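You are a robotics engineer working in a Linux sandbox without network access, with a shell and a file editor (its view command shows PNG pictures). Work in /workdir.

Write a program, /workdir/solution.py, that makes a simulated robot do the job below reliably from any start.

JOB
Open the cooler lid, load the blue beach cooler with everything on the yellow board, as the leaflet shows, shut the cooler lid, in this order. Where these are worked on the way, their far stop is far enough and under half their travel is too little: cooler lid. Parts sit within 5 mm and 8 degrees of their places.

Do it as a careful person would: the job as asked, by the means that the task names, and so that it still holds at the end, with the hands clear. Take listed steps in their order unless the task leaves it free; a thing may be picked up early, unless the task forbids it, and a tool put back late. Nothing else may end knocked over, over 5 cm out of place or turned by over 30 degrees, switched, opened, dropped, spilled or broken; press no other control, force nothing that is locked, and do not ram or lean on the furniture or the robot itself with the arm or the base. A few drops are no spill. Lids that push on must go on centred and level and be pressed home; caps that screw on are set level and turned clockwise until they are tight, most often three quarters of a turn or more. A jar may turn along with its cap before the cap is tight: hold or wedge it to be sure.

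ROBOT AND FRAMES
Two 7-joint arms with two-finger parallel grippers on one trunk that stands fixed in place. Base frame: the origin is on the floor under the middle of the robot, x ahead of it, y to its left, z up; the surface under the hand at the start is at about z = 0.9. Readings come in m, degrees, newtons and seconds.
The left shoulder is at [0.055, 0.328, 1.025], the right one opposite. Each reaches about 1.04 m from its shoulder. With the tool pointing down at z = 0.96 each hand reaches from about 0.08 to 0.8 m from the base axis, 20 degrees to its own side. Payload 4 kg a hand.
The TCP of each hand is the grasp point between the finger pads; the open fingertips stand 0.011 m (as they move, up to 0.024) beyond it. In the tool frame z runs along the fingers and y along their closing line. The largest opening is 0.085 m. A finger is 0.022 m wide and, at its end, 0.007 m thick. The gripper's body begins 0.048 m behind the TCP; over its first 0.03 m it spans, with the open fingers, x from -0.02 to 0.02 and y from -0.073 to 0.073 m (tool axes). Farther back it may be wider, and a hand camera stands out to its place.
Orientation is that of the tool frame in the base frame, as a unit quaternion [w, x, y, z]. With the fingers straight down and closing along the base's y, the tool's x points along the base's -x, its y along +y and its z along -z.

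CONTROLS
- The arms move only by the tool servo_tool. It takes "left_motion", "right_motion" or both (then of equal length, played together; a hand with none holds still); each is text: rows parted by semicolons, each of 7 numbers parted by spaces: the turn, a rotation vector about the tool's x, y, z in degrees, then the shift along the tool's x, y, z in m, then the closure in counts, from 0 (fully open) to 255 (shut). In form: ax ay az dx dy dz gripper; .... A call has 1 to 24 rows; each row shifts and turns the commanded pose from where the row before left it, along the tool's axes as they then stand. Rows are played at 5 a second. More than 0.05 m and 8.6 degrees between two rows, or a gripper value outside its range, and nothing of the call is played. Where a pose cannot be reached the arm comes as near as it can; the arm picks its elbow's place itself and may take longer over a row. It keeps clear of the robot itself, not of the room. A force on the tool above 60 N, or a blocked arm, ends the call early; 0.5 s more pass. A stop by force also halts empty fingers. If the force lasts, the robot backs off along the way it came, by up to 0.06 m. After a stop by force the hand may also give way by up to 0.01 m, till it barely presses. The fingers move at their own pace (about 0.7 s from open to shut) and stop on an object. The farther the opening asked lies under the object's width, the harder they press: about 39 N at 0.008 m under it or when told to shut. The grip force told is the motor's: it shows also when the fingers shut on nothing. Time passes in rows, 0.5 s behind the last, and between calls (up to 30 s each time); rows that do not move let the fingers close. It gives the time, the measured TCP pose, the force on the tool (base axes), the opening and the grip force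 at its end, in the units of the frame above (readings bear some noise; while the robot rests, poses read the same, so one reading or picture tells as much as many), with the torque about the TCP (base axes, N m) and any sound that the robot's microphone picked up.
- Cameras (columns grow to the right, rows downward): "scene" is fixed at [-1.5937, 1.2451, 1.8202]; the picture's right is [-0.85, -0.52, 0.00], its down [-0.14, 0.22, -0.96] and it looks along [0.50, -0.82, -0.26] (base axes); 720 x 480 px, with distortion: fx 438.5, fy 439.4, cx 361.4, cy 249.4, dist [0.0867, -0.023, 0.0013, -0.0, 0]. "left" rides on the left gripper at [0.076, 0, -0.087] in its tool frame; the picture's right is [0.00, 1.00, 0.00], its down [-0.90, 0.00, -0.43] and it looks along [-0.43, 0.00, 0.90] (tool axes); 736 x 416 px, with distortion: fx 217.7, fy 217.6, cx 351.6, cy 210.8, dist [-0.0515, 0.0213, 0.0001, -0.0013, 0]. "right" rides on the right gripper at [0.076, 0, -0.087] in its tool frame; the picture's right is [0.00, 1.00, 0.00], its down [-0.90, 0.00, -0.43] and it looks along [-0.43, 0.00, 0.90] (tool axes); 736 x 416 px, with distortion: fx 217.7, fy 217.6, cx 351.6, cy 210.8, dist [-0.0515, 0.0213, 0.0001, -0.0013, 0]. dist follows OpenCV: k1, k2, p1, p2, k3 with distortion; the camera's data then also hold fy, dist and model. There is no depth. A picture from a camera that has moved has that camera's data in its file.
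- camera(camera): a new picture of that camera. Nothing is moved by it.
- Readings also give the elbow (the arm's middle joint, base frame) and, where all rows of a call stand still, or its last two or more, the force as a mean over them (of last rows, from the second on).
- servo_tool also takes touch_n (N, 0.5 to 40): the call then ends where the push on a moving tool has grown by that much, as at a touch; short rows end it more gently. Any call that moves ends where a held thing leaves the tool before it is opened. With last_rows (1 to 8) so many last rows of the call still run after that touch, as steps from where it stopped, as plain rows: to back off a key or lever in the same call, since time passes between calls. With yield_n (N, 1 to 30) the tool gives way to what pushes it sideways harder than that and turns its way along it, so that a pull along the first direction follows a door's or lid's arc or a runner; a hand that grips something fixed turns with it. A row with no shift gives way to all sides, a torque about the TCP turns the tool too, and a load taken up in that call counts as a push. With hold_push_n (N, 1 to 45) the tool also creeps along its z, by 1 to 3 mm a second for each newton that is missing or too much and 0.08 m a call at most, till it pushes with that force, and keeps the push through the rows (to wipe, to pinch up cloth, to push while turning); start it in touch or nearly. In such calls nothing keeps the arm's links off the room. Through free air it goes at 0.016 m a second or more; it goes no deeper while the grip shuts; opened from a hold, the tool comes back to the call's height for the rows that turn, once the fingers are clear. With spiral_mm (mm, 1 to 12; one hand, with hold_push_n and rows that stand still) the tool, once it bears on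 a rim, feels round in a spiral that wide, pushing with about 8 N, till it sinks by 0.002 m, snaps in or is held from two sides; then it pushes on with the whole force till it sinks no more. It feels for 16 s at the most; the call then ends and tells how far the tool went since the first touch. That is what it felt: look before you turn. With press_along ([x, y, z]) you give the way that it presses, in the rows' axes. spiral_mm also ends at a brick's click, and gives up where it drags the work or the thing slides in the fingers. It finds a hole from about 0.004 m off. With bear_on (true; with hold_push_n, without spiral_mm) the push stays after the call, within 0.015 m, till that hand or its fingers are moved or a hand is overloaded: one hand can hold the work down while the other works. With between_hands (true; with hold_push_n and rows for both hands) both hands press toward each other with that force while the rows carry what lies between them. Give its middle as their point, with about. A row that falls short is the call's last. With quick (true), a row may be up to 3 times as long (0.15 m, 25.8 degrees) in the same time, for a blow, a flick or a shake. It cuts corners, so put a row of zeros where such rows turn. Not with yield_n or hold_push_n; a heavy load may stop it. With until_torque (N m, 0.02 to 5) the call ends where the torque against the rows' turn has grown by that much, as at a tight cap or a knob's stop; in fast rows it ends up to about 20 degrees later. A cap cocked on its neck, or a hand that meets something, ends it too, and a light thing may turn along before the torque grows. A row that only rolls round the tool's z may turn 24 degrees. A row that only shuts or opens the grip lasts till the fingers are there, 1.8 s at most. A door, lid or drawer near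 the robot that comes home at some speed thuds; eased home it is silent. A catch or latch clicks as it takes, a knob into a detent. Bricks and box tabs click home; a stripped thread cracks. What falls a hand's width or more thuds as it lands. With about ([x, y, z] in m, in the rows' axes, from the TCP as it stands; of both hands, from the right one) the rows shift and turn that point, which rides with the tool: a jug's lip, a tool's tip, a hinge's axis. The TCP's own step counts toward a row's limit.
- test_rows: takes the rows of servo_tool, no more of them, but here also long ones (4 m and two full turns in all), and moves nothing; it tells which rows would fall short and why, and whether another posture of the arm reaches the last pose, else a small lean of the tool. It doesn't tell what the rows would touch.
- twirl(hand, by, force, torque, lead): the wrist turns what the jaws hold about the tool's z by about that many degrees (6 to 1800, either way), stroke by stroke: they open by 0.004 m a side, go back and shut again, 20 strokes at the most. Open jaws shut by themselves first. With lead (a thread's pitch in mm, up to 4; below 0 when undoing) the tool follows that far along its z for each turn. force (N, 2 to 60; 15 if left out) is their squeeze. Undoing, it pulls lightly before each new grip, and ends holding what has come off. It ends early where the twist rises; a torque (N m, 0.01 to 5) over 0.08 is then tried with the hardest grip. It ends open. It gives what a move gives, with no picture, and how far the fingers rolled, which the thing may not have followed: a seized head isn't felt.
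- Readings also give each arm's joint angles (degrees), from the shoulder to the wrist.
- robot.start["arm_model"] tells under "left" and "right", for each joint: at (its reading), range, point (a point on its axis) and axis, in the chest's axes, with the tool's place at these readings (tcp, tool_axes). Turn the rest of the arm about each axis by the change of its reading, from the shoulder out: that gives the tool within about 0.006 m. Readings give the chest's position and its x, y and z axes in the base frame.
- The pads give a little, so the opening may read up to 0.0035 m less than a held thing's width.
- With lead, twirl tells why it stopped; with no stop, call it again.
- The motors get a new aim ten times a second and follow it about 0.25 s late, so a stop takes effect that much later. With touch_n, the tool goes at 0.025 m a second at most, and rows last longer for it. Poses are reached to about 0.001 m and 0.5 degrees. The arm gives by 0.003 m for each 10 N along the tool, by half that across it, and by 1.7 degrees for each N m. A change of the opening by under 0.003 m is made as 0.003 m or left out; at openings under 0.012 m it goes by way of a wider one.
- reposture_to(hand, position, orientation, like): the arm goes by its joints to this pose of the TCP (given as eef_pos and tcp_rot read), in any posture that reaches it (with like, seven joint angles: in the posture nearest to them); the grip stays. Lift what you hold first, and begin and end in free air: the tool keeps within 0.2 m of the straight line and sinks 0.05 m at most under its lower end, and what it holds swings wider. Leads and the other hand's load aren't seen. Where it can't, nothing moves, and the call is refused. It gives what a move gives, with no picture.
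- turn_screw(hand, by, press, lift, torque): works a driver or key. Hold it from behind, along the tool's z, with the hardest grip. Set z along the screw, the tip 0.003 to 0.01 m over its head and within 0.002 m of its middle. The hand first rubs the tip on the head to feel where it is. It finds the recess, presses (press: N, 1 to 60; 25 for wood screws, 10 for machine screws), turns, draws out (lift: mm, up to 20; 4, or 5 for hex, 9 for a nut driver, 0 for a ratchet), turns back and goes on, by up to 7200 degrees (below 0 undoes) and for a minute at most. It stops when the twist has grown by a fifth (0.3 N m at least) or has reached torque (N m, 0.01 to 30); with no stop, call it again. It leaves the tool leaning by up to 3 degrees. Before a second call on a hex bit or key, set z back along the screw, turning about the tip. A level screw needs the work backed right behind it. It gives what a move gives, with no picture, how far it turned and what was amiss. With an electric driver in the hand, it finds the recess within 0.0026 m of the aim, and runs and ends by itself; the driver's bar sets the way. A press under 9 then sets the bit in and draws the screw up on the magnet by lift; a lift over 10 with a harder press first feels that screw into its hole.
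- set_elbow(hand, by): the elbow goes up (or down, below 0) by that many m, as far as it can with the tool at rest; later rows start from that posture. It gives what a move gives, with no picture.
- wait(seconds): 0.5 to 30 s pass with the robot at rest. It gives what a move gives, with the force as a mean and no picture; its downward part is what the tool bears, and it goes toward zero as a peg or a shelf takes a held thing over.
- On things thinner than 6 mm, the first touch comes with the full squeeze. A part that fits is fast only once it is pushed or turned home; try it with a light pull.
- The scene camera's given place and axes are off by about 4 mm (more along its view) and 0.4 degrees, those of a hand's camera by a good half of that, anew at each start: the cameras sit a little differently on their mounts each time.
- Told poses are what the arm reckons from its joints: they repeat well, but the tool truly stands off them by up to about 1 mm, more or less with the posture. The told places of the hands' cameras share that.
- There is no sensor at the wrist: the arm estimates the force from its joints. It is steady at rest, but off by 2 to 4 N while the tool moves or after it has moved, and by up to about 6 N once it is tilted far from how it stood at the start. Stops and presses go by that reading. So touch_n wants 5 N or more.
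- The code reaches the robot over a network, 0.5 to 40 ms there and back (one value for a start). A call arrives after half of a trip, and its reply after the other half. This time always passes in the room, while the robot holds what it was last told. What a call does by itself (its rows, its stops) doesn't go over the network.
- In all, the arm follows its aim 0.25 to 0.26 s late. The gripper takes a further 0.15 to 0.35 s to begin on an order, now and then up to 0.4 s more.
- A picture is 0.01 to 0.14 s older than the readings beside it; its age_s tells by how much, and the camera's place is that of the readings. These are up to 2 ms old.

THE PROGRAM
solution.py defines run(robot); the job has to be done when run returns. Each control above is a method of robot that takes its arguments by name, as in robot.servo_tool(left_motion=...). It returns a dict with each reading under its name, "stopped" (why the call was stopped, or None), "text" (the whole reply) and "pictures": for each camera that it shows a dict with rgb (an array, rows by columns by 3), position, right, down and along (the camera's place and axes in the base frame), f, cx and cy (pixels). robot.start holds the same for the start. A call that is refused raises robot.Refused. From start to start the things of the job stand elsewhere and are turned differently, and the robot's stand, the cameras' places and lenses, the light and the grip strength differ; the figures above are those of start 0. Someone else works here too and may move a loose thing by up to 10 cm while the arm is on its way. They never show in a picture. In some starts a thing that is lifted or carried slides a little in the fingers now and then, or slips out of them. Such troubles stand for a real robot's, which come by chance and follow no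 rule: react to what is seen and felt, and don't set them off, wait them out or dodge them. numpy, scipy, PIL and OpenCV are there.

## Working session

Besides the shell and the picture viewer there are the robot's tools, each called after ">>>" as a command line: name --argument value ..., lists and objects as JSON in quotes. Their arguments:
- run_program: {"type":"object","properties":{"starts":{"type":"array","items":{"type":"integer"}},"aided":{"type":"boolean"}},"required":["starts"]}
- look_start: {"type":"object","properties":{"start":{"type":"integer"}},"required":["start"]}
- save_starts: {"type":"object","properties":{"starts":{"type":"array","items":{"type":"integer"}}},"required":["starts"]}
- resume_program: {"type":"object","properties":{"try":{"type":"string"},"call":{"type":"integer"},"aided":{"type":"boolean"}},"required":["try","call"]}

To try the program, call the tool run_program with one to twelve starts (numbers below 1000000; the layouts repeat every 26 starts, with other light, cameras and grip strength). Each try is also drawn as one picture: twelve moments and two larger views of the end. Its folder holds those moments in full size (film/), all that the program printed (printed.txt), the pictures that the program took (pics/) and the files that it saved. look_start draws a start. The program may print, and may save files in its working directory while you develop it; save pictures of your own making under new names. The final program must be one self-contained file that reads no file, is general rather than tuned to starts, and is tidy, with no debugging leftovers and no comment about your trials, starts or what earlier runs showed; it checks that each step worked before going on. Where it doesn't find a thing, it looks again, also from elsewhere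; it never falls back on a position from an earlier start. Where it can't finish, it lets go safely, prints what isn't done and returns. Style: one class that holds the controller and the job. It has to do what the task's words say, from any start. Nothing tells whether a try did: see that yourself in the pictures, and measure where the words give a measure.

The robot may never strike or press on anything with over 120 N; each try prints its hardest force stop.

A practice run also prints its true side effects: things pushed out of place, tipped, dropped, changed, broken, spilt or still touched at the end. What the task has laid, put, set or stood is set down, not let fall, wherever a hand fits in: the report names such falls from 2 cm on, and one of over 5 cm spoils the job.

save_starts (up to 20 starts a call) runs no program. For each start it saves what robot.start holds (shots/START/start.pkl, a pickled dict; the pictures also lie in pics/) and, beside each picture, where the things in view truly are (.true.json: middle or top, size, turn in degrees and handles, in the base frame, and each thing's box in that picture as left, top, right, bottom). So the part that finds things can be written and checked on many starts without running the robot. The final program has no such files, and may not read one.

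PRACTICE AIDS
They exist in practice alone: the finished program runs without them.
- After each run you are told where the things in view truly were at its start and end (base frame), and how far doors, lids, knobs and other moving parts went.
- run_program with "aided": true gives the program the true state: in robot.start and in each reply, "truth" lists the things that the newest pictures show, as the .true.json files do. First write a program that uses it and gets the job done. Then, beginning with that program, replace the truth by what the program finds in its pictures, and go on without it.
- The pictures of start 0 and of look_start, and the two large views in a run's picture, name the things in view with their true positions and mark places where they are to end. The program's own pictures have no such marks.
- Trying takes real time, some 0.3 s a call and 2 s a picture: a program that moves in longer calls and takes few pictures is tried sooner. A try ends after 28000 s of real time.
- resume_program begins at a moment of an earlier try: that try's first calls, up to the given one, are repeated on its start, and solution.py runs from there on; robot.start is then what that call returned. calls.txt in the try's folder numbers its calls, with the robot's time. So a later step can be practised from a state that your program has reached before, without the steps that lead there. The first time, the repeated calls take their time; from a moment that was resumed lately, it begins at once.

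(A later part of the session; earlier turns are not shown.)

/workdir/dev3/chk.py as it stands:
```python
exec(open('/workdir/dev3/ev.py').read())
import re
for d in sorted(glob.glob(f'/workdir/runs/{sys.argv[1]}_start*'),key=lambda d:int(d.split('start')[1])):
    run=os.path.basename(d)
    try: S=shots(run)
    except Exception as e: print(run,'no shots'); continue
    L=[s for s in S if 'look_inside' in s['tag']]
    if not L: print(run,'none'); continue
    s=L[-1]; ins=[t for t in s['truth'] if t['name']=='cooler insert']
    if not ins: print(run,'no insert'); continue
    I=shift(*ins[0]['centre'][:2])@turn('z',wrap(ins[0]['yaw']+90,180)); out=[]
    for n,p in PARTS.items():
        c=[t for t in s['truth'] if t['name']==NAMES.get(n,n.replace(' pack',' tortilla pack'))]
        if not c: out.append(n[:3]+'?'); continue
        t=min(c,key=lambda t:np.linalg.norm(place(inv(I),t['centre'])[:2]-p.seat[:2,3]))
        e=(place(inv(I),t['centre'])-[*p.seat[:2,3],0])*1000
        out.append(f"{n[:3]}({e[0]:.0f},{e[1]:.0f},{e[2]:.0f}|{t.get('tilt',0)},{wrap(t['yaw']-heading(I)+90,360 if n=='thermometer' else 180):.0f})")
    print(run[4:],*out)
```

>>> run_program --starts '[124,125,126,127,128,129,130,131,132,133,134,135]' --aided true

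```text
start 124: the program ran to its end; ended at 533 s after 298 calls; force stops 0; side effects: none; picture: runs/054_start124/film.png
truly, at the start (base frame, m): cooler lid middle [0.703, -0.255, 1.078], turned to -0.0 degrees (shut 0.0, open 108.0); cooler insert middle [0.428, -0.187, 0.973], turned -90.0 degrees; warming stone middle [0.429, -0.007, 0.965], turned -90.0 degrees; warming stone middle [0.427, -0.367, 0.965], turned -90.0 degrees; yellow tortilla pack middle [0.426, -0.442, 0.965], turned -90.0 degrees; blue tortilla pack middle [0.431, 0.148, 0.965], turned -90.0 degrees; red tortilla pack middle [0.425, -0.522, 0.965], turned -90.0 degrees; green tortilla pack middle [0.43, 0.068, 0.965], turned -90.0 degrees; dial thermometer middle [0.463, -0.622, 0.928], turned 95.0 degrees; table marker middle [0.515, 0.136, 0.918], turned -139.0 degrees; yellow parts board middle [0.428, -0.187, 0.922], turned -90.0 degrees; cooler handle middle [0.607, -0.255, 1.0], turned to 112.0 degrees (shut 112.0, open 0.0); dial middle [0.64, 0.29, 0.948], turned to 0.0 degrees (shut 0.0, open 355.0); kitchen timer middle [0.64, 0.29, 0.917], turned -100.0 degrees; beach cooler middle [0.705, -0.255, 0.982], turned -90.0 degrees; middle drawer middle [0.469, -0.368, 0.754], slid to 0.0 (shut 0.0, open 0.38)
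truly, at the end (base frame, m): cooler lid middle [0.7, -0.257, 1.078], turned to -0.0 degrees (shut 0.0, open 108.0); table marker middle [0.653, -0.257, 1.009], turned 91.0 degrees
truly, parts that move: cooler lid turns from 0 (shut) to 108 (open) degrees: -0 at the start, -0 to 108 on the way, -0 at the end; cooler handle turns from 112 (shut) to 0 (open) degrees: 112 at the start, 112 to 112 on the way, 112 at the end; dial turns from 0 (shut) to 355 (open) degrees: 0 at the start, 0 to 0 on the way, 0 at the end; middle drawer slides from 0 (shut) to 380 (open) mm: 0 at the start, 0 to 0 on the way, 0 at the end; press lever turns from 0 (shut) to 183 (open) degrees: 183 at the start, 183 to 183 on the way, 183 at the end; left drawer slides from 0 (shut) to 380 (open) mm: 0 at the start, 0 to 0 on the way, 0 at the end; kitchen scale tare button slides from 0 (shut) to 2 (open) mm: -0 at the start, -0 to -0 on the way, -0 at the end; right drawer slides from 0 (shut) to 380 (open) mm: 0 at the start, 0 to 0 on the way, 0 at the end
147 OFF held right stone [ 0.  0. -5.] 0
The cooler is loaded and shut.
533

start 125: the program ran to its end; ended at 525 s after 304 calls; force stops 0; side effects: none; picture: runs/054_start125/film.png
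truly, at the start (base frame, m): cooler lid middle [0.653, -0.205, 1.078], turned to -0.0 degrees (shut 0.0, open 108.0); cooler insert middle [0.412, -0.137, 0.967], turned -179.0 degrees; warming stone middle [0.382, 0.07, 0.965], turned -88.0 degrees; warming stone middle [0.394, -0.29, 0.965], turned -88.0 degrees; yellow tortilla pack middle [0.396, -0.365, 0.965], turned -88.0 degrees; blue tortilla pack middle [0.378, 0.225, 0.965], turned -88.0 degrees; red tortilla pack middle [0.398, -0.445, 0.965], turned -88.0 degrees; green tortilla pack middle [0.38, 0.145, 0.965], turned -88.0 degrees; dial thermometer middle [0.324, -0.521, 0.928], turned 141.0 degrees; table marker middle [0.476, -0.006, 0.918], turned 158.0 degrees; cooler handle middle [0.557, -0.205, 1.0], turned to 112.0 degrees (shut 112.0, open 0.0); dial middle [0.59, 0.34, 0.948], turned to 0.0 degrees (shut 0.0, open 355.0); kitchen timer middle [0.59, 0.34, 0.917], turned -100.0 degrees; yellow parts board middle [0.388, -0.11, 0.922], turned -88.0 degrees; beach cooler middle [0.655, -0.205, 0.982], turned -90.0 degrees; middle drawer middle [0.419, -0.318, 0.754], slid to 0.0 (shut 0.0, open 0.38)
truly, at the end (base frame, m): cooler lid middle [0.647, -0.202, 1.078], turned to -0.0 degrees (shut 0.0, open 108.0); cooler insert middle [0.649, -0.2, 0.979], turned 88.0 degrees; warming stone middle [0.647, -0.309, 0.991], turned -92.0 degrees; yellow tortilla pack middle [0.651, -0.121, 0.991], turned -92.0 degrees; blue tortilla pack middle [0.65, -0.166, 0.991], turned -92.0 degrees; red tortilla pack middle [0.648, -0.235, 0.991], turned -92.0 degrees; green tortilla pack middle [0.647, -0.279, 0.991], turned -92.0 degrees; table marker middle [0.601, -0.198, 1.009], turned 87.0 degrees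; cooler leaflet middle [0.368, -0.832, 1.033], turned -91.0 degrees
truly, parts that move: cooler lid turns from 0 (shut) to 108 (open) degrees: -0 at the start, -0 to 108 on the way, -0 at the end; cooler handle turns from 112 (shut) to 0 (open) degrees: 112 at the start, 112 to 112 on the way, 112 at the end; dial turns from 0 (shut) to 355 (open) degrees: 0 at the start, 0 to 0 on the way, 0 at the end; middle drawer slides from 0 (shut) to 380 (open) mm: 0 at the start, 0 to 0 on the way, 0 at the end; press lever turns from 0 (shut) to 183 (open) degrees: 183 at the start, 183 to 183 on the way, 183 at the end; left drawer slides from 0 (shut) to 380 (open) mm: 0 at the start, 0 to 0 on the way, 0 at the end; right drawer slides from 0 (shut) to 380 (open) mm: 0 at the start, 0 to 0 on the way, 0 at the end
The cooler is loaded and shut.
525

start 126: the program ran to its end; ended at 656 s after 366 calls; force stops 0; side effects: none; picture: runs/054_start126/film.png
truly, at the start (base frame, m): cooler lid middle [0.603, -0.105, 1.078], turned to -0.0 degrees (shut 0.0, open 108.0); cooler insert middle [0.311, -0.017, 0.973], turned 93.0 degrees; warming stone middle [0.326, 0.139, 0.965], turned -90.0 degrees; warming stone middle [0.325, -0.221, 0.965], turned -90.0 degrees; yellow tortilla pack middle [0.325, -0.296, 0.965], turned -90.0 degrees; blue tortilla pack middle [0.326, 0.294, 0.965], turned -90.0 degrees; red tortilla pack middle [0.325, -0.376, 0.965], turned -90.0 degrees; green tortilla pack middle [0.326, 0.214, 0.965], turned -90.0 degrees; dial thermometer middle [0.238, -0.429, 0.928], turned -126.0 degrees; table marker middle [0.383, 0.389, 0.918], turned -153.0 degrees; dial middle [0.54, 0.44, 0.948], turned to 0.0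 degrees (shut 0.0, open 355.0); kitchen timer middle [0.54, 0.44, 0.917], turned -100.0 degrees; cooler handle middle [0.507, -0.105, 1.0], turned to 112.0 degrees (shut 112.0, open 0.0); tortilla middle [0.565, 0.2, 0.906], its own corners [[0.618, 0.155, 0.906], [0.61, 0.253, 0.906], [0.511, 0.245, 0.906], [0.52, 0.146, 0.906]], 100% lying open; white plate middle [0.565, 0.2, 0.91], turned -90.0 degrees; press lever middle [0.659, -0.359, 0.939], turned to 183.0 degrees (shut 0.0, open 183.0)
truly, at the end (base frame, m): cooler lid middle [0.601, -0.103, 1.078], turned to -0.0 degrees (shut 0.0, open 108.0); table marker middle [0.556, -0.1, 1.009], turned 87.0 degrees; cooler leaflet middle [0.332, -0.729, 1.033], turned -90.0 degrees; dial middle [0.54, 0.44, 0.948], turned to 0.0 degrees (shut 0.0, open 355.0)
truly, parts that move: cooler lid turns from 0 (shut) to 108 (open) degrees: -0 at the start, -0 to 108 on the way, -0 at the end; dial turns from 0 (shut) to 355 (open) degrees: 0 at the start, 0 to 0 on the way, 0 at the end; cooler handle turns from 112 (shut) to 0 (open) degrees: 112 at the start, 112 to 112 on the way, 112 at the end; press lever turns from 0 (shut) to 183 (open) degrees: 183 at the start, 183 to 183 on the way, 183 at the end; middle drawer slides from 0 (shut) to 380 (open) mm: 0 at the start, 0 to 0 on the way, 0 at the end; right drawer slides from 0 (shut) to 380 (open) mm: 0 at the start, 0 to 0 on the way, 0 at the end; left drawer slides from 0 (shut) to 380 (open) mm: 0 at the start, 0 to 0 on the way, 0 at the end; kitchen scale tare button slides from 0 (shut) to 2 (open) mm: -0 at the start, -0 to -0 on the way, -0 at the end
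right stone: the right hand did not get where it was sent
   at 229 shot 21 load_stone
yellow pack: the part slipped out of the fingers
   at 255 shot 25 take>play>play
The cooler is loaded and shut.
656

start 127: the program ran to its end; ended at 556 s after 310 calls; force stops 0; side effects: none; picture: runs/054_start127/film.png
truly, at the start (base frame, m): cooler lid middle [0.653, -0.105, 1.078], turned to -0.0 degrees (shut 0.0, open 108.0); cooler insert middle [0.382, -0.029, 0.973], turned -91.0 degrees; warming stone middle [0.384, 0.151, 0.965], turned -91.0 degrees; warming stone middle [0.38, -0.209, 0.965], turned -91.0 degrees; yellow tortilla pack middle [0.379, -0.284, 0.965], turned -91.0 degrees; blue tortilla pack middle [0.385, 0.306, 0.965], turned -91.0 degrees; red tortilla pack middle [0.379, -0.364, 0.965], turned -91.0 degrees; green tortilla pack middle [0.384, 0.226, 0.965], turned -91.0 degrees; dial thermometer middle [0.329, -0.435, 0.928], turned 70.0 degrees; table marker middle [0.291, 0.171, 0.918], turned 135.0 degrees; dial middle [0.59, 0.44, 0.948], turned to 0.0 degrees (shut 0.0, open 355.0); kitchen timer middle [0.59, 0.44, 0.917], turned -100.0 degrees; cooler handle middle [0.557, -0.105, 1.0], turned to 112.0 degrees (shut 112.0, open 0.0); tortilla middle [0.615, 0.2, 0.906], its own corners [[0.668, 0.155, 0.906], [0.66, 0.253, 0.906], [0.561, 0.245, 0.906], [0.57, 0.146, 0.906]], 100% lying open; white plate middle [0.615, 0.2, 0.91], turned -90.0 degrees; yellow parts board middle [0.382, -0.029, 0.922], turned -91.0 degrees
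truly, at the end (base frame, m): cooler lid middle [0.652, -0.106, 1.078], turned to -0.0 degrees (shut 0.0, open 108.0); table marker middle [0.605, -0.107, 1.009], turned 90.0 degrees; cooler leaflet middle [0.37, -0.726, 1.033], turned -89.0 degrees
truly, parts that move: cooler lid turns from 0 (shut) to 108 (open) degrees: -0 at the start, -0 to 108 on the way, -0 at the end; dial turns from 0 (shut) to 355 (open) degrees: 0 at the start, 0 to 0 on the way, 0 at the end; cooler handle turns from 112 (shut) to 0 (open) degrees: 112 at the start, 112 to 112 on the way, 112 at the end; press lever turns from 0 (shut) to 183 (open) degrees: 183 at the start, 183 to 183 on the way, 183 at the end; middle drawer slides from 0 (shut) to 380 (open) mm: 0 at the start, 0 to 0 on the way, 0 at the end; left drawer slides from 0 (shut) to 380 (open) mm: 0 at the start, 0 to 0 on the way, 0 at the end; right drawer slides from 0 (shut) to 380 (open) mm: 0 at the start, 0 to 0 on the way, 0 at the end
The cooler is loaded and shut.
556

start 128: the program ran to its end; ended at 608 s after 346 calls; force stops 0; side effects: none; picture: runs/054_start128/film.png
truly, at the start (base frame, m): cooler lid middle [0.603, -0.205, 1.078], turned to -0.0 degrees (shut 0.0, open 108.0); cooler insert middle [0.345, -0.107, 0.972], turned 1.0 degrees; warming stone middle [0.338, 0.046, 0.965], turned -91.0 degrees; warming stone middle [0.332, -0.314, 0.965], turned -91.0 degrees; yellow tortilla pack middle [0.331, -0.389, 0.965], turned -91.0 degrees; blue tortilla pack middle [0.34, 0.201, 0.965], turned -91.0 degrees; red tortilla pack middle [0.329, -0.469, 0.965], turned -91.0 degrees; green tortilla pack middle [0.339, 0.121, 0.965], turned -91.0 degrees;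 dial thermometer middle [0.299, -0.249, 0.928], turned -114.0 degrees; table marker middle [0.329, 0.252, 0.918], turned -105.0 degrees; cooler handle middle [0.507, -0.205, 1.0], turned to 112.0 degrees (shut 112.0, open 0.0); dial middle [0.54, 0.34, 0.948], turned to 0.0 degrees (shut 0.0, open 355.0); kitchen timer middle [0.54, 0.34, 0.917], turned -100.0 degrees; yellow parts board middle [0.335, -0.134, 0.922], turned -91.0 degrees; beach cooler middle [0.605, -0.205, 0.982], turned -90.0 degrees; press lever middle [0.659, -0.459, 0.939], turned to 183.0 degrees (shut 0.0, open 183.0)
truly, at the end (base frame, m): cooler lid middle [0.602, -0.208, 1.078], turned to -0.0 degrees (shut 0.0, open 108.0); table marker middle [0.558, -0.209, 1.009], turned 89.0 degrees; cooler leaflet middle [0.329, -0.83, 1.033], turned -89.0 degrees
truly, parts that move: cooler lid turns from 0 (shut) to 108 (open) degrees: -0 at the start, -0 to 108 on the way, -0 at the end; cooler handle turns from 112 (shut) to 0 (open) degrees: 112 at the start, 112 to 112 on the way, 112 at the end; dial turns from 0 (shut) to 355 (open) degrees: 0 at the start, 0 to 0 on the way, 0 at the end; press lever turns from 0 (shut) to 183 (open) degrees: 183 at the start, 183 to 183 on the way, 183 at the end; middle drawer slides from 0 (shut) to 380 (open) mm: 0 at the start, 0 to 0 on the way, 0 at the end; right drawer slides from 0 (shut) to 380 (open) mm: 0 at the start, 0 to 0 on the way, 0 at the end; left drawer slides from 0 (shut) to 380 (open) mm: 0 at the start, 0 to 0 on the way, 0 at the end; kitchen scale tare button slides from 0 (shut) to 2 (open) mm: -0 at the start, -0 to -0 on the way, -0 at the end
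60 OFF locate thermometer [ -96. -288.    9.] 20
64 OFF pin thermometer [ -61. -291.   -0.] 0
secure the thermometer: the thermometer is no longer where it was
   at 74 shot 9 lay_out>see_pin>see_pin
insert: the insert is no longer where it was
   at 103 shot 12 load_insert>pick>see_standing>see_standing
The cooler is loaded and shut.
608

start 129: the program ran to its end; ended at 629 s after 354 calls; force stops 0; side effects: none; picture: runs/054_start129/film.png
truly, at the start (base frame, m): cooler lid middle [0.603, -0.055, 1.078], turned to -0.0 degrees (shut 0.0, open 108.0); cooler insert middle [0.337, 0.02, 0.973], turned -89.0 degrees; warming stone middle [0.335, 0.2, 0.965], turned -89.0 degrees; warming stone middle [0.34, -0.16, 0.965], turned -89.0 degrees; yellow tortilla pack middle [0.341, -0.235, 0.965], turned -89.0 degrees; blue tortilla pack middle [0.333, 0.355, 0.965], turned -89.0 degrees; red tortilla pack middle [0.342, -0.315, 0.965], turned -89.0 degrees; green tortilla pack middle [0.334, 0.275, 0.965], turned -89.0 degrees; dial thermometer middle [0.414, -0.378, 0.928], turned 146.0 degrees; table marker middle [0.235, 0.233, 0.923], turned 141.0 degrees; dial middle [0.54, 0.49, 0.948], turned to 0.0 degrees (shut 0.0, open 355.0); tortilla middle [0.565, 0.25, 0.906], its own corners [[0.618, 0.205, 0.906], [0.61, 0.303, 0.906], [0.511, 0.295, 0.906], [0.52, 0.196, 0.906]], 100% lying open; white plate middle [0.565, 0.25, 0.91], turned -90.0 degrees; kitchen timer middle [0.54, 0.49, 0.917], turned -100.0 degrees; cooler handle middle [0.507, -0.055, 1.0], turned to 112.0 degrees (shut 112.0, open 0.0); press lever middle [0.659, -0.309, 0.939], turned to 183.0 degrees (shut 0.0, open 183.0)
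truly, at the end (base frame, m): cooler lid middle [0.6, -0.056, 1.078], turned to -0.0 degrees (shut 0.0, open 108.0); table marker middle [0.554, -0.057, 1.009], turned -89.0 degrees; cooler leaflet middle [0.325, -0.69, 1.033], turned -90.0 degrees; dial middle [0.54, 0.49, 0.948], turned to 0.0 degrees (shut 0.0, open 355.0)
truly, parts that move: cooler lid turns from 0 (shut) to 108 (open) degrees: -0 at the start, -0 to 108 on the way, -0 at the end; dial turns from 0 (shut) to 355 (open) degrees: 0 at the start, 0 to 0 on the way, 0 at the end; cooler handle turns from 112 (shut) to 0 (open) degrees: 112 at the start, 112 to 112 on the way, 112 at the end; press lever turns from 0 (shut) to 183 (open) degrees: 183 at the start, 183 to 183 on the way, 183 at the end; middle drawer slides from 0 (shut) to 380 (open) mm: 0 at the start, 0 to 0 on the way, 0 at the end; left drawer slides from 0 (shut) to 380 (open) mm: 0 at the start, 0 to 0 on the way, 0 at the end; right drawer slides from 0 (shut) to 380 (open) mm: 0 at the start, 0 to 0 on the way, 0 at the end
448 OFF pin marker [-9. 12.  1.] -35
marker: the marker lay where the left hand could not get at it
   at 448 shot 51 load_pin>lay_out
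462 OFF locate marker [  1. -43.  14.] 2
marker: the marker is no longer where it was
   at 482 shot 55 load_pin>lay_out>see_pin>see_pin
519 OFF pin marker [-2. -0. -5.] -18
The cooler is loaded and shut.
628

start 130: the program ran to its end; ended at 720 s after 388 calls; force stops 0; side effects: none; picture: runs/054_start130/film.png
truly, at the start (base frame, m): cooler lid middle [0.603, -0.255, 1.078], turned to -0.0 degrees (shut 0.0, open 108.0); cooler insert middle [0.35, -0.246, 0.973], turned 170.0 degrees; warming stone middle [0.34, -0.01, 0.965], turned -90.0 degrees; warming stone middle [0.34, -0.37, 0.965], turned -90.0 degrees; yellow tortilla pack middle [0.34, -0.445, 0.965], turned -90.0 degrees; blue tortilla pack middle [0.34, 0.145, 0.965], turned -90.0 degrees; red tortilla pack middle [0.34, -0.525, 0.965], turned -90.0 degrees; green tortilla pack middle [0.34, 0.065, 0.965], turned -90.0 degrees; dial thermometer middle [0.258, -0.612, 0.928], turned -63.0 degrees; table marker middle [0.438, 0.163, 0.922], turned 99.0 degrees; cooler handle middle [0.507, -0.255, 1.0], turned to 112.0 degrees (shut 112.0, open 0.0); dial middle [0.54, 0.29, 0.948], turned to 0.0 degrees (shut 0.0, open 355.0); yellow parts board middle [0.34, -0.19, 0.922], turned -90.0 degrees; kitchen timer middle [0.54, 0.29, 0.917], turned -100.0 degrees; beach cooler middle [0.605, -0.255, 0.982], turned -90.0 degrees; middle drawer middle [0.369, -0.368, 0.754], slid to 0.0 (shut 0.0, open 0.38)
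truly, at the end (base frame, m): cooler lid middle [0.602, -0.255, 1.078], turned to -0.0 degrees (shut 0.0, open 108.0); table marker middle [0.555, -0.254, 1.009], turned 90.0 degrees
truly, parts that move: cooler lid turns from 0 (shut) to 108 (open) degrees: -0 at the start, -0 to 108 on the way, -0 at the end; cooler handle turns from 112 (shut) to 0 (open) degrees: 112 at the start, 112 to 112 on the way, 112 at the end; dial turns from 0 (shut) to 355 (open) degrees: 0 at the start, 0 to 0 on the way, 0 at the end; middle drawer slides from 0 (shut) to 380 (open) mm: 0 at the start, 0 to 0 on the way, 0 at the end; press lever turns from 0 (shut) to 183 (open) degrees: 183 at the start, 183 to 183 on the way, 183 at the end; right drawer slides from 0 (shut) to 380 (open) mm: 0 at the start, 0 to 0 on the way, 0 at the end; left drawer slides from 0 (shut) to 380 (open) mm: 0 at the start, 0 to 0 on the way, 0 at the end; kitchen scale tare button slides from 0 (shut) to 2 (open) mm: -0 at the start, -0 to -0 on the way, -0 at the end
left stone: the part slipped out of the fingers
   at 145 shot 15 take>play>play
left stone: the part slipped out of the fingers
   at 191 shot 20 take>play>play
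right stone: the part slipped out of the fingers
   at 308 shot 31 load_stone>play>play
The cooler is loaded and shut.
720

start 131: the program ran to its end; ended at 517 s after 304 calls; force stops 0; side effects: none; picture: runs/054_start131/film.png
truly, at the start (base frame, m): cooler lid middle [0.603, -0.205, 1.078], turned to -0.0 degrees (shut 0.0, open 108.0); cooler insert middle [0.337, -0.118, 0.973], turned -90.0 degrees; warming stone middle [0.337, 0.062, 0.965], turned -90.0 degrees; warming stone middle [0.336, -0.298, 0.965], turned -90.0 degrees; yellow tortilla pack middle [0.336, -0.373, 0.965], turned -90.0 degrees; blue tortilla pack middle [0.338, 0.217, 0.965], turned -90.0 degrees; red tortilla pack middle [0.336, -0.453, 0.965], turned -90.0 degrees; green tortilla pack middle [0.338, 0.137, 0.965], turned -90.0 degrees; dial thermometer middle [0.426, -0.515, 0.928], turned -116.0 degrees; table marker middle [0.368, 0.264, 0.918], turned 95.0 degrees; cooler handle middle [0.507, -0.205, 1.0], turned to 112.0 degrees (shut 112.0, open 0.0); dial middle [0.54, 0.34, 0.948], turned to 0.0 degrees (shut 0.0, open 355.0); kitchen timer middle [0.54, 0.34, 0.917], turned -100.0 degrees; beach cooler middle [0.605, -0.205, 0.982], turned -90.0 degrees; yellow parts board middle [0.337, -0.118, 0.922], turned -90.0 degrees; press lever middle [0.659, -0.459, 0.939], turned to 183.0 degrees (shut 0.0, open 183.0)
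truly, at the end (base frame, m): cooler lid middle [0.625, -0.211, 1.078], turned to -0.0 degrees (shut 0.0, open 108.0); table marker middle [0.579, -0.209, 1.009], turned 88.0 degrees; cooler leaflet middle [0.324, -0.825, 1.033], turned -88.0 degrees
truly, parts that move: cooler lid turns from 0 (shut) to 108 (open) degrees: -0 at the start, -0 to 108 on the way, -0 at the end; cooler handle turns from 112 (shut) to 0 (open) degrees: 112 at the start, 112 to 112 on the way, 112 at the end; dial turns from 0 (shut) to 355 (open) degrees: 0 at the start, 0 to 0 on the way, 0 at the end; press lever turns from 0 (shut) to 183 (open) degrees: 183 at the start, 183 to 183 on the way, 183 at the end; middle drawer slides from 0 (shut) to 380 (open) mm: 0 at the start, 0 to 0 on the way, 0 at the end; left drawer slides from 0 (shut) to 380 (open) mm: 0 at the start, 0 to 0 on the way, 0 at the end; right drawer slides from 0 (shut) to 380 (open) mm: 0 at the start, 0 to 0 on the way, 0 at the end; kitchen scale tare button slides from 0 (shut) to 2 (open) mm: -0 at the start, -0 to -0 on the way, -0 at the end
323 SLOW lower thermometer 14
The cooler is loaded and shut.
517

start 132: the program ran to its end; ended at 576 s after 314 calls; force stops 0; side effects: none; picture: runs/054_start132/film.png
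truly, at the start (base frame, m): cooler lid middle [0.603, -0.105, 1.078], turned to -0.0 degrees (shut 0.0, open 108.0); cooler insert middle [0.333, -0.017, 0.973], turned -91.0 degrees; warming stone middle [0.335, 0.163, 0.965], turned -91.0 degrees; warming stone middle [0.331, -0.197, 0.965], turned -91.0 degrees; yellow tortilla pack middle [0.33, -0.272, 0.965], turned -91.0 degrees; blue tortilla pack middle [0.337, 0.318, 0.965], turned -91.0 degrees; red tortilla pack middle [0.329, -0.352, 0.965], turned -91.0 degrees; green tortilla pack middle [0.336, 0.238, 0.965], turned -91.0 degrees; dial thermometer middle [0.385, -0.404, 0.928], turned 98.0 degrees; table marker middle [0.317, 0.385, 0.918], turned 13.0 degrees; dial middle [0.54, 0.44, 0.948], turned to 0.0 degrees (shut 0.0, open 355.0); kitchen timer middle [0.54, 0.44, 0.917], turned -100.0 degrees; cooler handle middle [0.507, -0.105, 1.0], turned to 112.0 degrees (shut 112.0, open 0.0); tortilla middle [0.565, 0.2, 0.906], its own corners [[0.618, 0.155, 0.906], [0.61, 0.253, 0.906], [0.511, 0.245, 0.906], [0.52, 0.146, 0.906]], 100% lying open; white plate middle [0.565, 0.2, 0.91], turned -90.0 degrees; press lever middle [0.659, -0.359, 0.939], turned to 183.0 degrees (shut 0.0, open 183.0)
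truly, at the end (base frame, m): cooler lid middle [0.601, -0.104, 1.078], turned to -0.0 degrees (shut 0.0, open 108.0); table marker middle [0.554, -0.104, 1.009], turned 89.0 degrees; cooler leaflet middle [0.315, -0.717, 1.033], turned -89.0 degrees; dial middle [0.54, 0.44, 0.948], turned to 0.0 degrees (shut 0.0, open 355.0)
truly, parts that move: cooler lid turns from 0 (shut) to 108 (open) degrees: -0 at the start, -0 to 108 on the way, -0 at the end; dial turns from 0 (shut) to 355 (open) degrees: 0 at the start, 0 to 0 on the way, 0 at the end; cooler handle turns from 112 (shut) to 0 (open) degrees: 112 at the start, 112 to 112 on the way, 112 at the end; press lever turns from 0 (shut) to 183 (open) degrees: 183 at the start, 183 to 183 on the way, 183 at the end; middle drawer slides from 0 (shut) to 380 (open) mm: 0 at the start, 0 to 0 on the way, 0 at the end; left drawer slides from 0 (shut) to 380 (open) mm: 0 at the start, 0 to 0 on the way, 0 at the end; right drawer slides from 0 (shut) to 380 (open) mm: 0 at the start, 0 to 0 on the way, 0 at the end
thermometer: the fingers did not close on the part
   at 331 shot 38 load_pin>lay_out>take
The cooler is loaded and shut.
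576

start 133: the program ran to its end; ended at 543 s after 307 calls; force stops 0; side effects: none; picture: runs/054_start133/film.png
truly, at the start (base frame, m): cooler lid middle [0.703, -0.255, 1.078], turned to -0.0 degrees (shut 0.0, open 108.0); cooler insert middle [0.437, -0.173, 0.973], turned -90.0 degrees; warming stone middle [0.436, 0.007, 0.965], turned -90.0 degrees; warming stone middle [0.439, -0.353, 0.965], turned -90.0 degrees; yellow tortilla pack middle [0.439, -0.428, 0.965], turned -90.0 degrees; blue tortilla pack middle [0.435, 0.162, 0.965], turned -90.0 degrees; red tortilla pack middle [0.44, -0.508, 0.965], turned -90.0 degrees; green tortilla pack middle [0.436, 0.082, 0.965], turned -90.0 degrees; dial thermometer middle [0.345, -0.439, 0.928], turned -152.0 degrees; table marker middle [0.371, 0.205, 0.918], turned -46.0 degrees; cooler handle middle [0.607, -0.255, 1.0], turned to 112.0 degrees (shut 112.0, open 0.0); yellow parts board middle [0.437, -0.173, 0.922], turned -90.0 degrees; dial middle [0.64, 0.29, 0.948], turned to 0.0 degrees (shut 0.0, open 355.0); kitchen timer middle [0.64, 0.29, 0.917], turned -100.0 degrees; beach cooler middle [0.705, -0.255, 0.982], turned -90.0 degrees; middle drawer middle [0.469, -0.368, 0.754], slid to 0.0 (shut 0.0, open 0.38)
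truly, at the end (base frame, m): cooler lid middle [0.705, -0.254, 1.078], turned to -0.0 degrees (shut 0.0, open 108.0); table marker middle [0.657, -0.252, 1.009], turned 88.0 degrees
truly, parts that move: cooler lid turns from 0 (shut) to 108 (open) degrees: -0 at the start, -0 to 108 on the way, -0 at the end; cooler handle turns from 112 (shut) to 0 (open) degrees: 112 at the start, 112 to 112 on the way, 112 at the end; dial turns from 0 (shut) to 355 (open) degrees: 0 at the start, 0 to 0 on the way, 0 at the end; middle drawer slides from 0 (shut) to 380 (open) mm: 0 at the start, 0 to 0 on the way, 0 at the end; press lever turns from 0 (shut) to 183 (open) degrees: 183 at the start, 183 to 183 on the way, 183 at the end; left drawer slides from 0 (shut) to 380 (open) mm: 0 at the start, 0 to 0 on the way, 0 at the end; right drawer slides from 0 (shut) to 380 (open) mm: 0 at the start, 0 to 0 on the way, 0 at the end
The cooler is loaded and shut.
544

start 134: the program ran to its end; ended at 539 s after 322 calls; force stops 0; side effects: none; picture: runs/054_start134/film.png
truly, at the start (base frame, m): cooler lid middle [0.653, -0.205, 1.078], turned to -0.0 degrees (shut 0.0, open 108.0); cooler insert middle [0.379, -0.138, 0.973], turned -90.0 degrees; warming stone middle [0.378, 0.042, 0.965], turned -90.0 degrees; warming stone middle [0.38, -0.318, 0.965], turned -90.0 degrees; yellow tortilla pack middle [0.38, -0.393, 0.965], turned -90.0 degrees; blue tortilla pack middle [0.377, 0.197, 0.965], turned -90.0 degrees; red tortilla pack middle [0.38, -0.473, 0.965], turned -90.0 degrees; green tortilla pack middle [0.378, 0.117, 0.965], turned -90.0 degrees; dial thermometer middle [0.467, -0.466, 0.928], turned -175.0 degrees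; table marker middle [0.286, 0.166, 0.918], turned 35.0 degrees; cooler handle middle [0.557, -0.205, 1.0], turned to 112.0 degrees (shut 112.0, open 0.0); dial middle [0.59, 0.34, 0.948], turned to 0.0 degrees (shut 0.0, open 355.0); yellow parts board middle [0.379, -0.138, 0.922], turned -90.0 degrees; kitchen timer middle [0.59, 0.34, 0.917], turned -100.0 degrees; beach cooler middle [0.655, -0.205, 0.982], turned -90.0 degrees; middle drawer middle [0.419, -0.318, 0.754], slid to 0.0 (shut 0.0, open 0.38)
truly, at the end (base frame, m): cooler lid middle [0.654, -0.206, 1.078], turned to -0.0 degrees (shut 0.0, open 108.0); table marker middle [0.607, -0.208, 1.009], turned 91.0 degrees
truly, parts that move: cooler lid turns from 0 (shut) to 108 (open) degrees: -0 at the start, -0 to 108 on the way, -0 at the end; cooler handle turns from 112 (shut) to 0 (open) degrees: 112 at the start, 112 to 112 on the way, 112 at the end; dial turns from 0 (shut) to 355 (open) degrees: 0 at the start, 0 to 0 on the way, 0 at the end; middle drawer slides from 0 (shut) to 380 (open) mm: 0 at the start, 0 to 0 on the way, 0 at the end; press lever turns from 0 (shut) to 183 (open) degrees: 183 at the start, 183 to 183 on the way, 183 at the end; left drawer slides from 0 (shut) to 380 (open) mm: 0 at the start, 0 to 0 on the way, 0 at the end
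The cooler is loaded and shut.
539

start 135: the program ran to its end; ended at 663 s after 364 calls; force stops 0; side effects: none; picture: runs/054_start135/film.png
truly, at the start (base frame, m): cooler lid middle [0.653, -0.055, 1.078], turned to -0.0 degrees (shut 0.0, open 108.0); cooler insert middle [0.395, -0.018, 0.973], turned 88.0 degrees; warming stone middle [0.383, 0.177, 0.965], turned -90.0 degrees; warming stone middle [0.38, -0.183, 0.965], turned -90.0 degrees; yellow tortilla pack middle [0.38, -0.258, 0.965], turned -90.0 degrees; blue tortilla pack middle [0.384, 0.332, 0.965], turned -90.0 degrees; red tortilla pack middle [0.379, -0.338, 0.965], turned -90.0 degrees; green tortilla pack middle [0.383, 0.252, 0.965], turned -90.0 degrees; dial thermometer middle [0.434, -0.411, 0.928], turned 15.0 degrees; table marker middle [0.318, 0.419, 0.918], turned 135.0 degrees; dial middle [0.59, 0.49, 0.948], turned to 0.0 degrees (shut 0.0, open 355.0); tortilla middle [0.615, 0.25, 0.906], its own corners [[0.668, 0.205, 0.906], [0.66, 0.303, 0.906], [0.561, 0.295, 0.906], [0.57, 0.196, 0.906]], 100% lying open; white plate middle [0.615, 0.25, 0.91], turned -90.0 degrees; kitchen timer middle [0.59, 0.49, 0.917], turned -100.0 degrees; cooler handle middle [0.557, -0.055, 1.0], turned to 112.0 degrees (shut 112.0, open 0.0); left drawer middle [0.419, 0.305, 0.754], slid to 0.0 (shut 0.0, open 0.38)
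truly, at the end (base frame, m): cooler lid middle [0.652, -0.057, 1.078], turned to -0.0 degrees (shut 0.0, open 108.0); table marker middle [0.605, -0.057, 1.009], turned 87.0 degrees; cooler leaflet middle [0.375, -0.69, 1.033], turned -90.0 degrees
truly, parts that move: cooler lid turns from 0 (shut) to 108 (open) degrees: -0 at the start, -0 to 108 on the way, -0 at the end; dial turns from 0 (shut) to 355 (open) degrees: 0 at the start, 0 to 0 on the way, 0 at the end; cooler handle turns from 112 (shut) to 0 (open) degrees: 112 at the start, 112 to 112 on the way, 112 at the end; left drawer slides from 0 (shut) to 380 (open) mm: 0 at the start, 0 to 0 on the way, 0 at the end; press lever turns from 0 (shut) to 183 (open) degrees: 183 at the start, 183 to 183 on the way, 183 at the end; middle drawer slides from 0 (shut) to 380 (open) mm: 0 at the start, 0 to 0 on the way, 0 at the end; right drawer slides from 0 (shut) to 380 (open) mm: 0 at the start, 0 to 0 on the way, 0 at the end
right stone: the part slipped out of the fingers
   at 164 shot 17 load_stone>play>play
blue pack: the part slipped out of the fingers
   at 269 shot 31 take>play>play
marker: the fingers did not close on the part
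   at 524 shot 63 load_pin>lay_out>take
The cooler is loaded and shut.
663
```

```bash
cd /workdir && python3 dev3/chk.py 054; python3 dev3/q1.py 054_start131 2>&1 | tail -20; cat dev3/q1.py; grep -n -B14 -A6 "TROUBLE" runs/054_start126/log.txt | head -40 | cut -c1-260
```

```text
start124 ins(-0,0,979|0,0) lef(1,1,991|0,-1) rig(1,0,991|0,0) yel(-2,1,991|0,0) blu(-1,-1,991|0,0) gre(-0,0,991|0,0) red(-1,3,991|0,0) the(0,1,1002|0,0) mar(-0,-0,1009|2,0)
start125 ins(0,0,979|0,0) lef(1,-0,991|0,0) rig(1,-1,991|0,0) yel(1,-0,991|0,-1) blu(0,-1,991|0,-1) gre(0,-1,991|0,0) red(-0,-1,991|0,0) the(0,-0,1002|2,-1) mar(-0,0,1009|0,-2)
start126 ins(0,0,979|0,0) lef(2,1,991|0,-1) rig(-0,0,991|0,0) yel(2,1,991|0,0) blu(0,-0,991|0,0) gre(1,1,991|0,0) red(1,2,991|0,0) the(0,-0,1002|2,-1) mar(-0,1,1009|2,-2)
start127 ins(0,0,979|0,0) lef(0,-1,991|0,0) rig(0,-2,991|0,0) yel(1,-1,991|0,0) blu(0,-1,991|0,0) gre(-1,-1,991|0,0) red(0,1,991|0,0) the(-1,0,1002|0,0) mar(-0,-1,1009|0,0)
start128 ins(0,0,979|0,0) lef(1,0,991|0,0) rig(1,0,991|0,0) yel(2,0,991|0,0) blu(1,-1,991|0,0) gre(2,-0,991|0,0) red(1,1,991|0,0) the(0,0,1002|0,-1) mar(0,-1,1009|2,-1)
start129 ins(0,0,979|0,0) lef(-1,-1,991|0,0) rig(0,-1,991|0,1) yel(0,1,991|0,0) blu(0,-2,991|0,1) gre(1,-1,991|0,1) red(1,2,991|0,0) the(0,1,1002|2,2) mar(0,-1,1009|2,1)
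start130 ins(0,0,979|0,0) lef(2,-0,991|0,0) rig(-1,1,991|0,0) yel(1,1,991|0,0) blu(-2,-0,991|0,0) gre(-1,-1,991|0,0) red(1,2,991|0,-1) the(0,-1,1002|0,-2) mar(-1,0,1009|2,0)
start131 ins(0,0,979|0,0) lef(2,0,991|0,0) rig(1,-1,991|0,0) yel(1,-1,991|0,0) blu(0,-0,991|0,0) gre(1,1,991|0,0) red(1,-1,991|0,0) the(0,-1,1002|0,0) mar(-0,0,1009|2,-1)
start132 ins(0,0,979|0,0) lef(0,1,991|0,0) rig(1,1,991|0,0) yel(1,0,991|0,0) blu(0,-1,991|0,0) gre(0,-1,991|0,0) red(1,1,991|0,0) the(0,0,1002|0,2) mar(1,0,1009|0,-1)
start133 ins(0,0,979|0,0) lef(1,2,991|0,0) rig(1,-0,991|0,0) yel(2,1,991|0,-1) blu(-2,-2,991|0,0) gre(0,-1,991|0,0) red(0,1,991|0,0) the(0,-1,1002|2,-1) mar(1,0,1009|2,-2)
start134 ins(0,0,979|0,0) lef(0,0,991|0,0) rig(-1,-1,991|0,0) yel(1,0,991|0,0) blu(0,0,991|0,0) gre(0,-0,991|0,0) red(0,0,991|0,0) the(-0,0,1002|0,1) mar(-0,0,1009|2,1)
start135 ins(-0,0,979|0,0) lef(1,-0,991|0,0) rig(-1,-2,991|0,0) yel(1,1,991|0,0) blu(-2,-1,991|0,0) gre(-3,-1,991|0,1) red(1,2,991|0,0) the(0,-0,1002|0,0) mar(-0,0,1009|2,-3)
0 21.9 search_cooler<lid_angle [ 0.605 -0.205  0.982] -90.0
3 44.1 lid_angle<lid_angle [ 0.632 -0.21   0.982] -90.0
57 512.8 lid_angle<lid_angle [ 0.627 -0.211  0.982] -91.0
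exec(open('/workdir/dev3/ev.py').read())
S=shots(sys.argv[1]); last=None
for i,s in enumerate(S):
    t=[t for t in s['truth'] if t['name'] in('beach cooler',)]
    if t and (last is None or np.linalg.norm(np.array(t[0]['centre'])-last)>0.002): last=np.array(t[0]['centre']); print(i,s['time'],s['tag'],last,t[0]['yaw'])
106- 210.1 feel take r [ 0.326 -0.21   1.022] e [-0.1  0.4 -0.4] F [2.9, 0.0, 0.0] w 0.0552 0.0 J [ -98  -20 -126  102    9   80 -121] 
107- 211.9 grip take r [ 0.326 -0.209  1.021] e [-0.1  0.1  0.2] F [2.3, -0.4, 1.1] w 0.0319 28.4 J [ -98  -20 -126  102    9   81 -121] 
108- 213.4 move take r [ 0.326 -0.208  1.067] e [ 0.1 -0.5  0.1] F [1.9, -1.2, -6.7] w 0.0319 28.1 J [ -97  -17 -126   96   11   88 -121] 
109- 217.5 move load_stone r [ 0.582 -0.181  1.205] e [-1.   1.   0.8] F [1.9, -1.0, -6.4] w 0.0319 29.2 J [-139  -42 -132   27   -2  113  -99] 
110- 217.5   LOOK 21 right stone aim<aim
111- 217.5      held right stone [0.593, -0.19, 1.145] -91.0 12 err [ 0.2 -0.8  1.2] 0
112- 217.5      slide [ 0.1  0.9 -4.7  0.6 -0.  -0.1]
113- 219.3 move load_stone r [ 0.602 -0.196  1.122] e [ 1.3  0.  -0.2] F [0.4, -0.1, -5.6] w 0.0319 29.6 J [-145  -50 -132   27   -7  114  -95] 
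114- 220.9 move lower r [ 0.604 -0.2    1.099] e [ 0.2 -0.2 -0.9] F [1.0, 0.7, -5.5] w 0.0319 28.9 J [-144  -50 -135   32   -5  111  -96] 
115- 223.2 feel lower r [ 0.604 -0.2    1.072] e [-0.3 -0.1  0.5] F [1.2, -1.8, -5.1] w 0.0319 29.1 J [-142  -50 -133   38   -5  105  -96] 
116- 224.8 feel lower r [ 0.604 -0.2    1.051] e [ 0.4 -0.1  2.8] F [-2.8, -1.2, -1.4] w 0.0319 29.0 J [-140  -50 -133   43   -6  101  -96] 
117- 224.8      lowered in 6
118- 226.5 grip release r [ 0.604 -0.2    1.054] e [0.  0.2 0.1] F [-0.7, 0.3, -1.6] w 0.0508 0.0 J [-140  -50 -132   42   -6  101  -96] 
119- 228.6 move load_stone r [ 0.544 -0.142  1.154] e [ 7.  -6.8 -8.7] F [0.7, -0.2, -1.6] w 0.0504 0.0 J [-140  -45 -144   30    3  117 -102]  right hand out of reach, approached as far as the arm can: row 8 (row 8: joint 6 at its end (1 is at the shoulder); 
120: 228.6 TROUBLE the right hand did not get where it was sent ['load_stone', 'move']
121- 229.7 back_off back_off r [ 0.551 -0.149  1.185] e [ 0.2  0.2 -0.5] F [1.9, -1.4, -1.7] w 0.0504 0.0 J [-138  -43 -141   27    4  117 -103] 
122- 231.2 grip back_off r [ 0.552 -0.149  1.184] e [-0.1  0.   0. ] F [1.9, -1.5, -1.8] w 0.0851 0.1 J [-138  -43 -141   27    4  117 -103] 
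123- 233.4 unwind limber r [ 0.35 -0.28  1.26] e [ 0.3 -0.7 -0.6] F [0.2, -1.6, -1.0] w 0.0851 0.1 J [-121   12 -145   77   13   98 -110] 
124- 242.4 move travel r [ 0.54  -0.102  1.175] e [-0.6  1.5  1.5] F [-0.4, -2.1, 0.9] w 0.0851 0.0 J [ 13  17 -31  70  26  77 -44] 
125- 242.4   LOOK 22 right stone look_inside<is_loaded
126- 242.4 STEP yellow pack
127- 244.9 move travel r [ 0.277 -0.041  1.22 ] e [-0.7 -0.9 -0.8] F [-0.5, -2.2, -1.4] w 0.0851 0.1 J [ 30   1 -41  78  21  93 -68] 
128- 244.9   LOOK 23 yellow pack survey<locate
129- 247.3 move travel r [ 0.247 -0.299  1.131] e [-0.6 -0.2  0.8] F [-0.5, -1.5, -0.7] w 0.0851 0.0 J [ 26 -33   3 115   8  79 -24] 
130- 247.3   LOOK 24 yellow pack see_standing<see_standing
131- 247.3      standing yellow pack [0.325, -0.296, 0.965] -90.0 0 err [ 2.   0.4 -0.2] 0
132- 248.4 move swing r [ 0.303 -0.296  1.075] e [ 0.2 -0.4  0.5] F [0.0, -3.9, -2.0] w 0.0851 0.1 J [ 25 -27   4 124  12  60 -25] 
133- 248.4   LOOK 25 yellow pack see_standing<see_standing
134- 248.4      standing yellow pack [0.325, -0.296, 0.965] -90.0 0 err [ 1.2 -0.7 -0. ] 0
135- 249.7 move pick r [ 0.302 -0.297  1.05 ] e [-0.1  0.1 -0.7] F [1.0, -2.9, -0.8] w 0.0552 0.1 J [ 25 -27   5 129  12  55 -24] 
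136- 251.7 feel take r [ 0.302 -0.297  1.015] e [-0.1  0.5 -0.3] F [0.5, -2.5, 1.7] w 0.0552 0.0 J [ 24 -25   6 135  13  47 -25] 
137- 253.0 grip take r [ 0.302 -0.296  1.015] e [0.1 0.  0.4] F [0.5, -1.9, 0.4] w 0.026 28.4 J [ 24 -25   5 135  13  47 -25] 
138- 254.8 move take r [ 0.302 -0.296  1.06 ] e [ 0.3 -0.  -0.1] F [-0.5, -2.4, -0.2] w 0.0 20.6 J [ 26 -27   5 128  13  57 -24] stopped in row 5 (right hand): the held thing left the tool; the commanded pose is now the measured one
139: 254.8 TROUBLE the part slipped out of the fingers ['load_pack', 'pick', 'take', 'move', 'play', 'play']
140- 255.3 grip back_off r [ 0.302 -0.296  1.06 ] e [-0.1 -0.1 -0.2] F [-0.5, -2.4, -0.2] w 0.0 21.4 J [ 26 -27   5 128  13  57 -24] stopped in row 1 (right hand): the held thing left the tool; the commanded pose is now the measured one
141- 257.1 back_off back_off r [ 0.302 -0.296  1.14 ] e [0.  0.3 0.7] F [-0.3, -2.8, -1.7] w 0.0 21.3 J [ 26 -28   4 113  11  72 -21] 
142- 258.8 grip back_off r [ 0.302 -0.296  1.141] e [ 0.   0.1 -0.2] F [-0.4, -2.7, -1.7] w 0.0851 0.0 J [ 26 -28   4 113  11  72 -21] 
143- 261.4 move travel r [ 0.54  -0.102  1.175] e [ 0.3 -0.6 -0.4] F [0.0, -2.6, -1.8] w 0.0851 0.0 J [ 29  15  -5  71  16  74 -37] 
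144- 261.4   LOOK 26 yellow pack look_inside<is_loaded
145- 264.1 move travel r [ 0.281 -0.227  1.145] e [-0.8 -0.5  0.8] F [2.4, -0.8, -0.3] w 0.0851 0.0 J [ 37  -9 -14 101  22  94 -48] 
```

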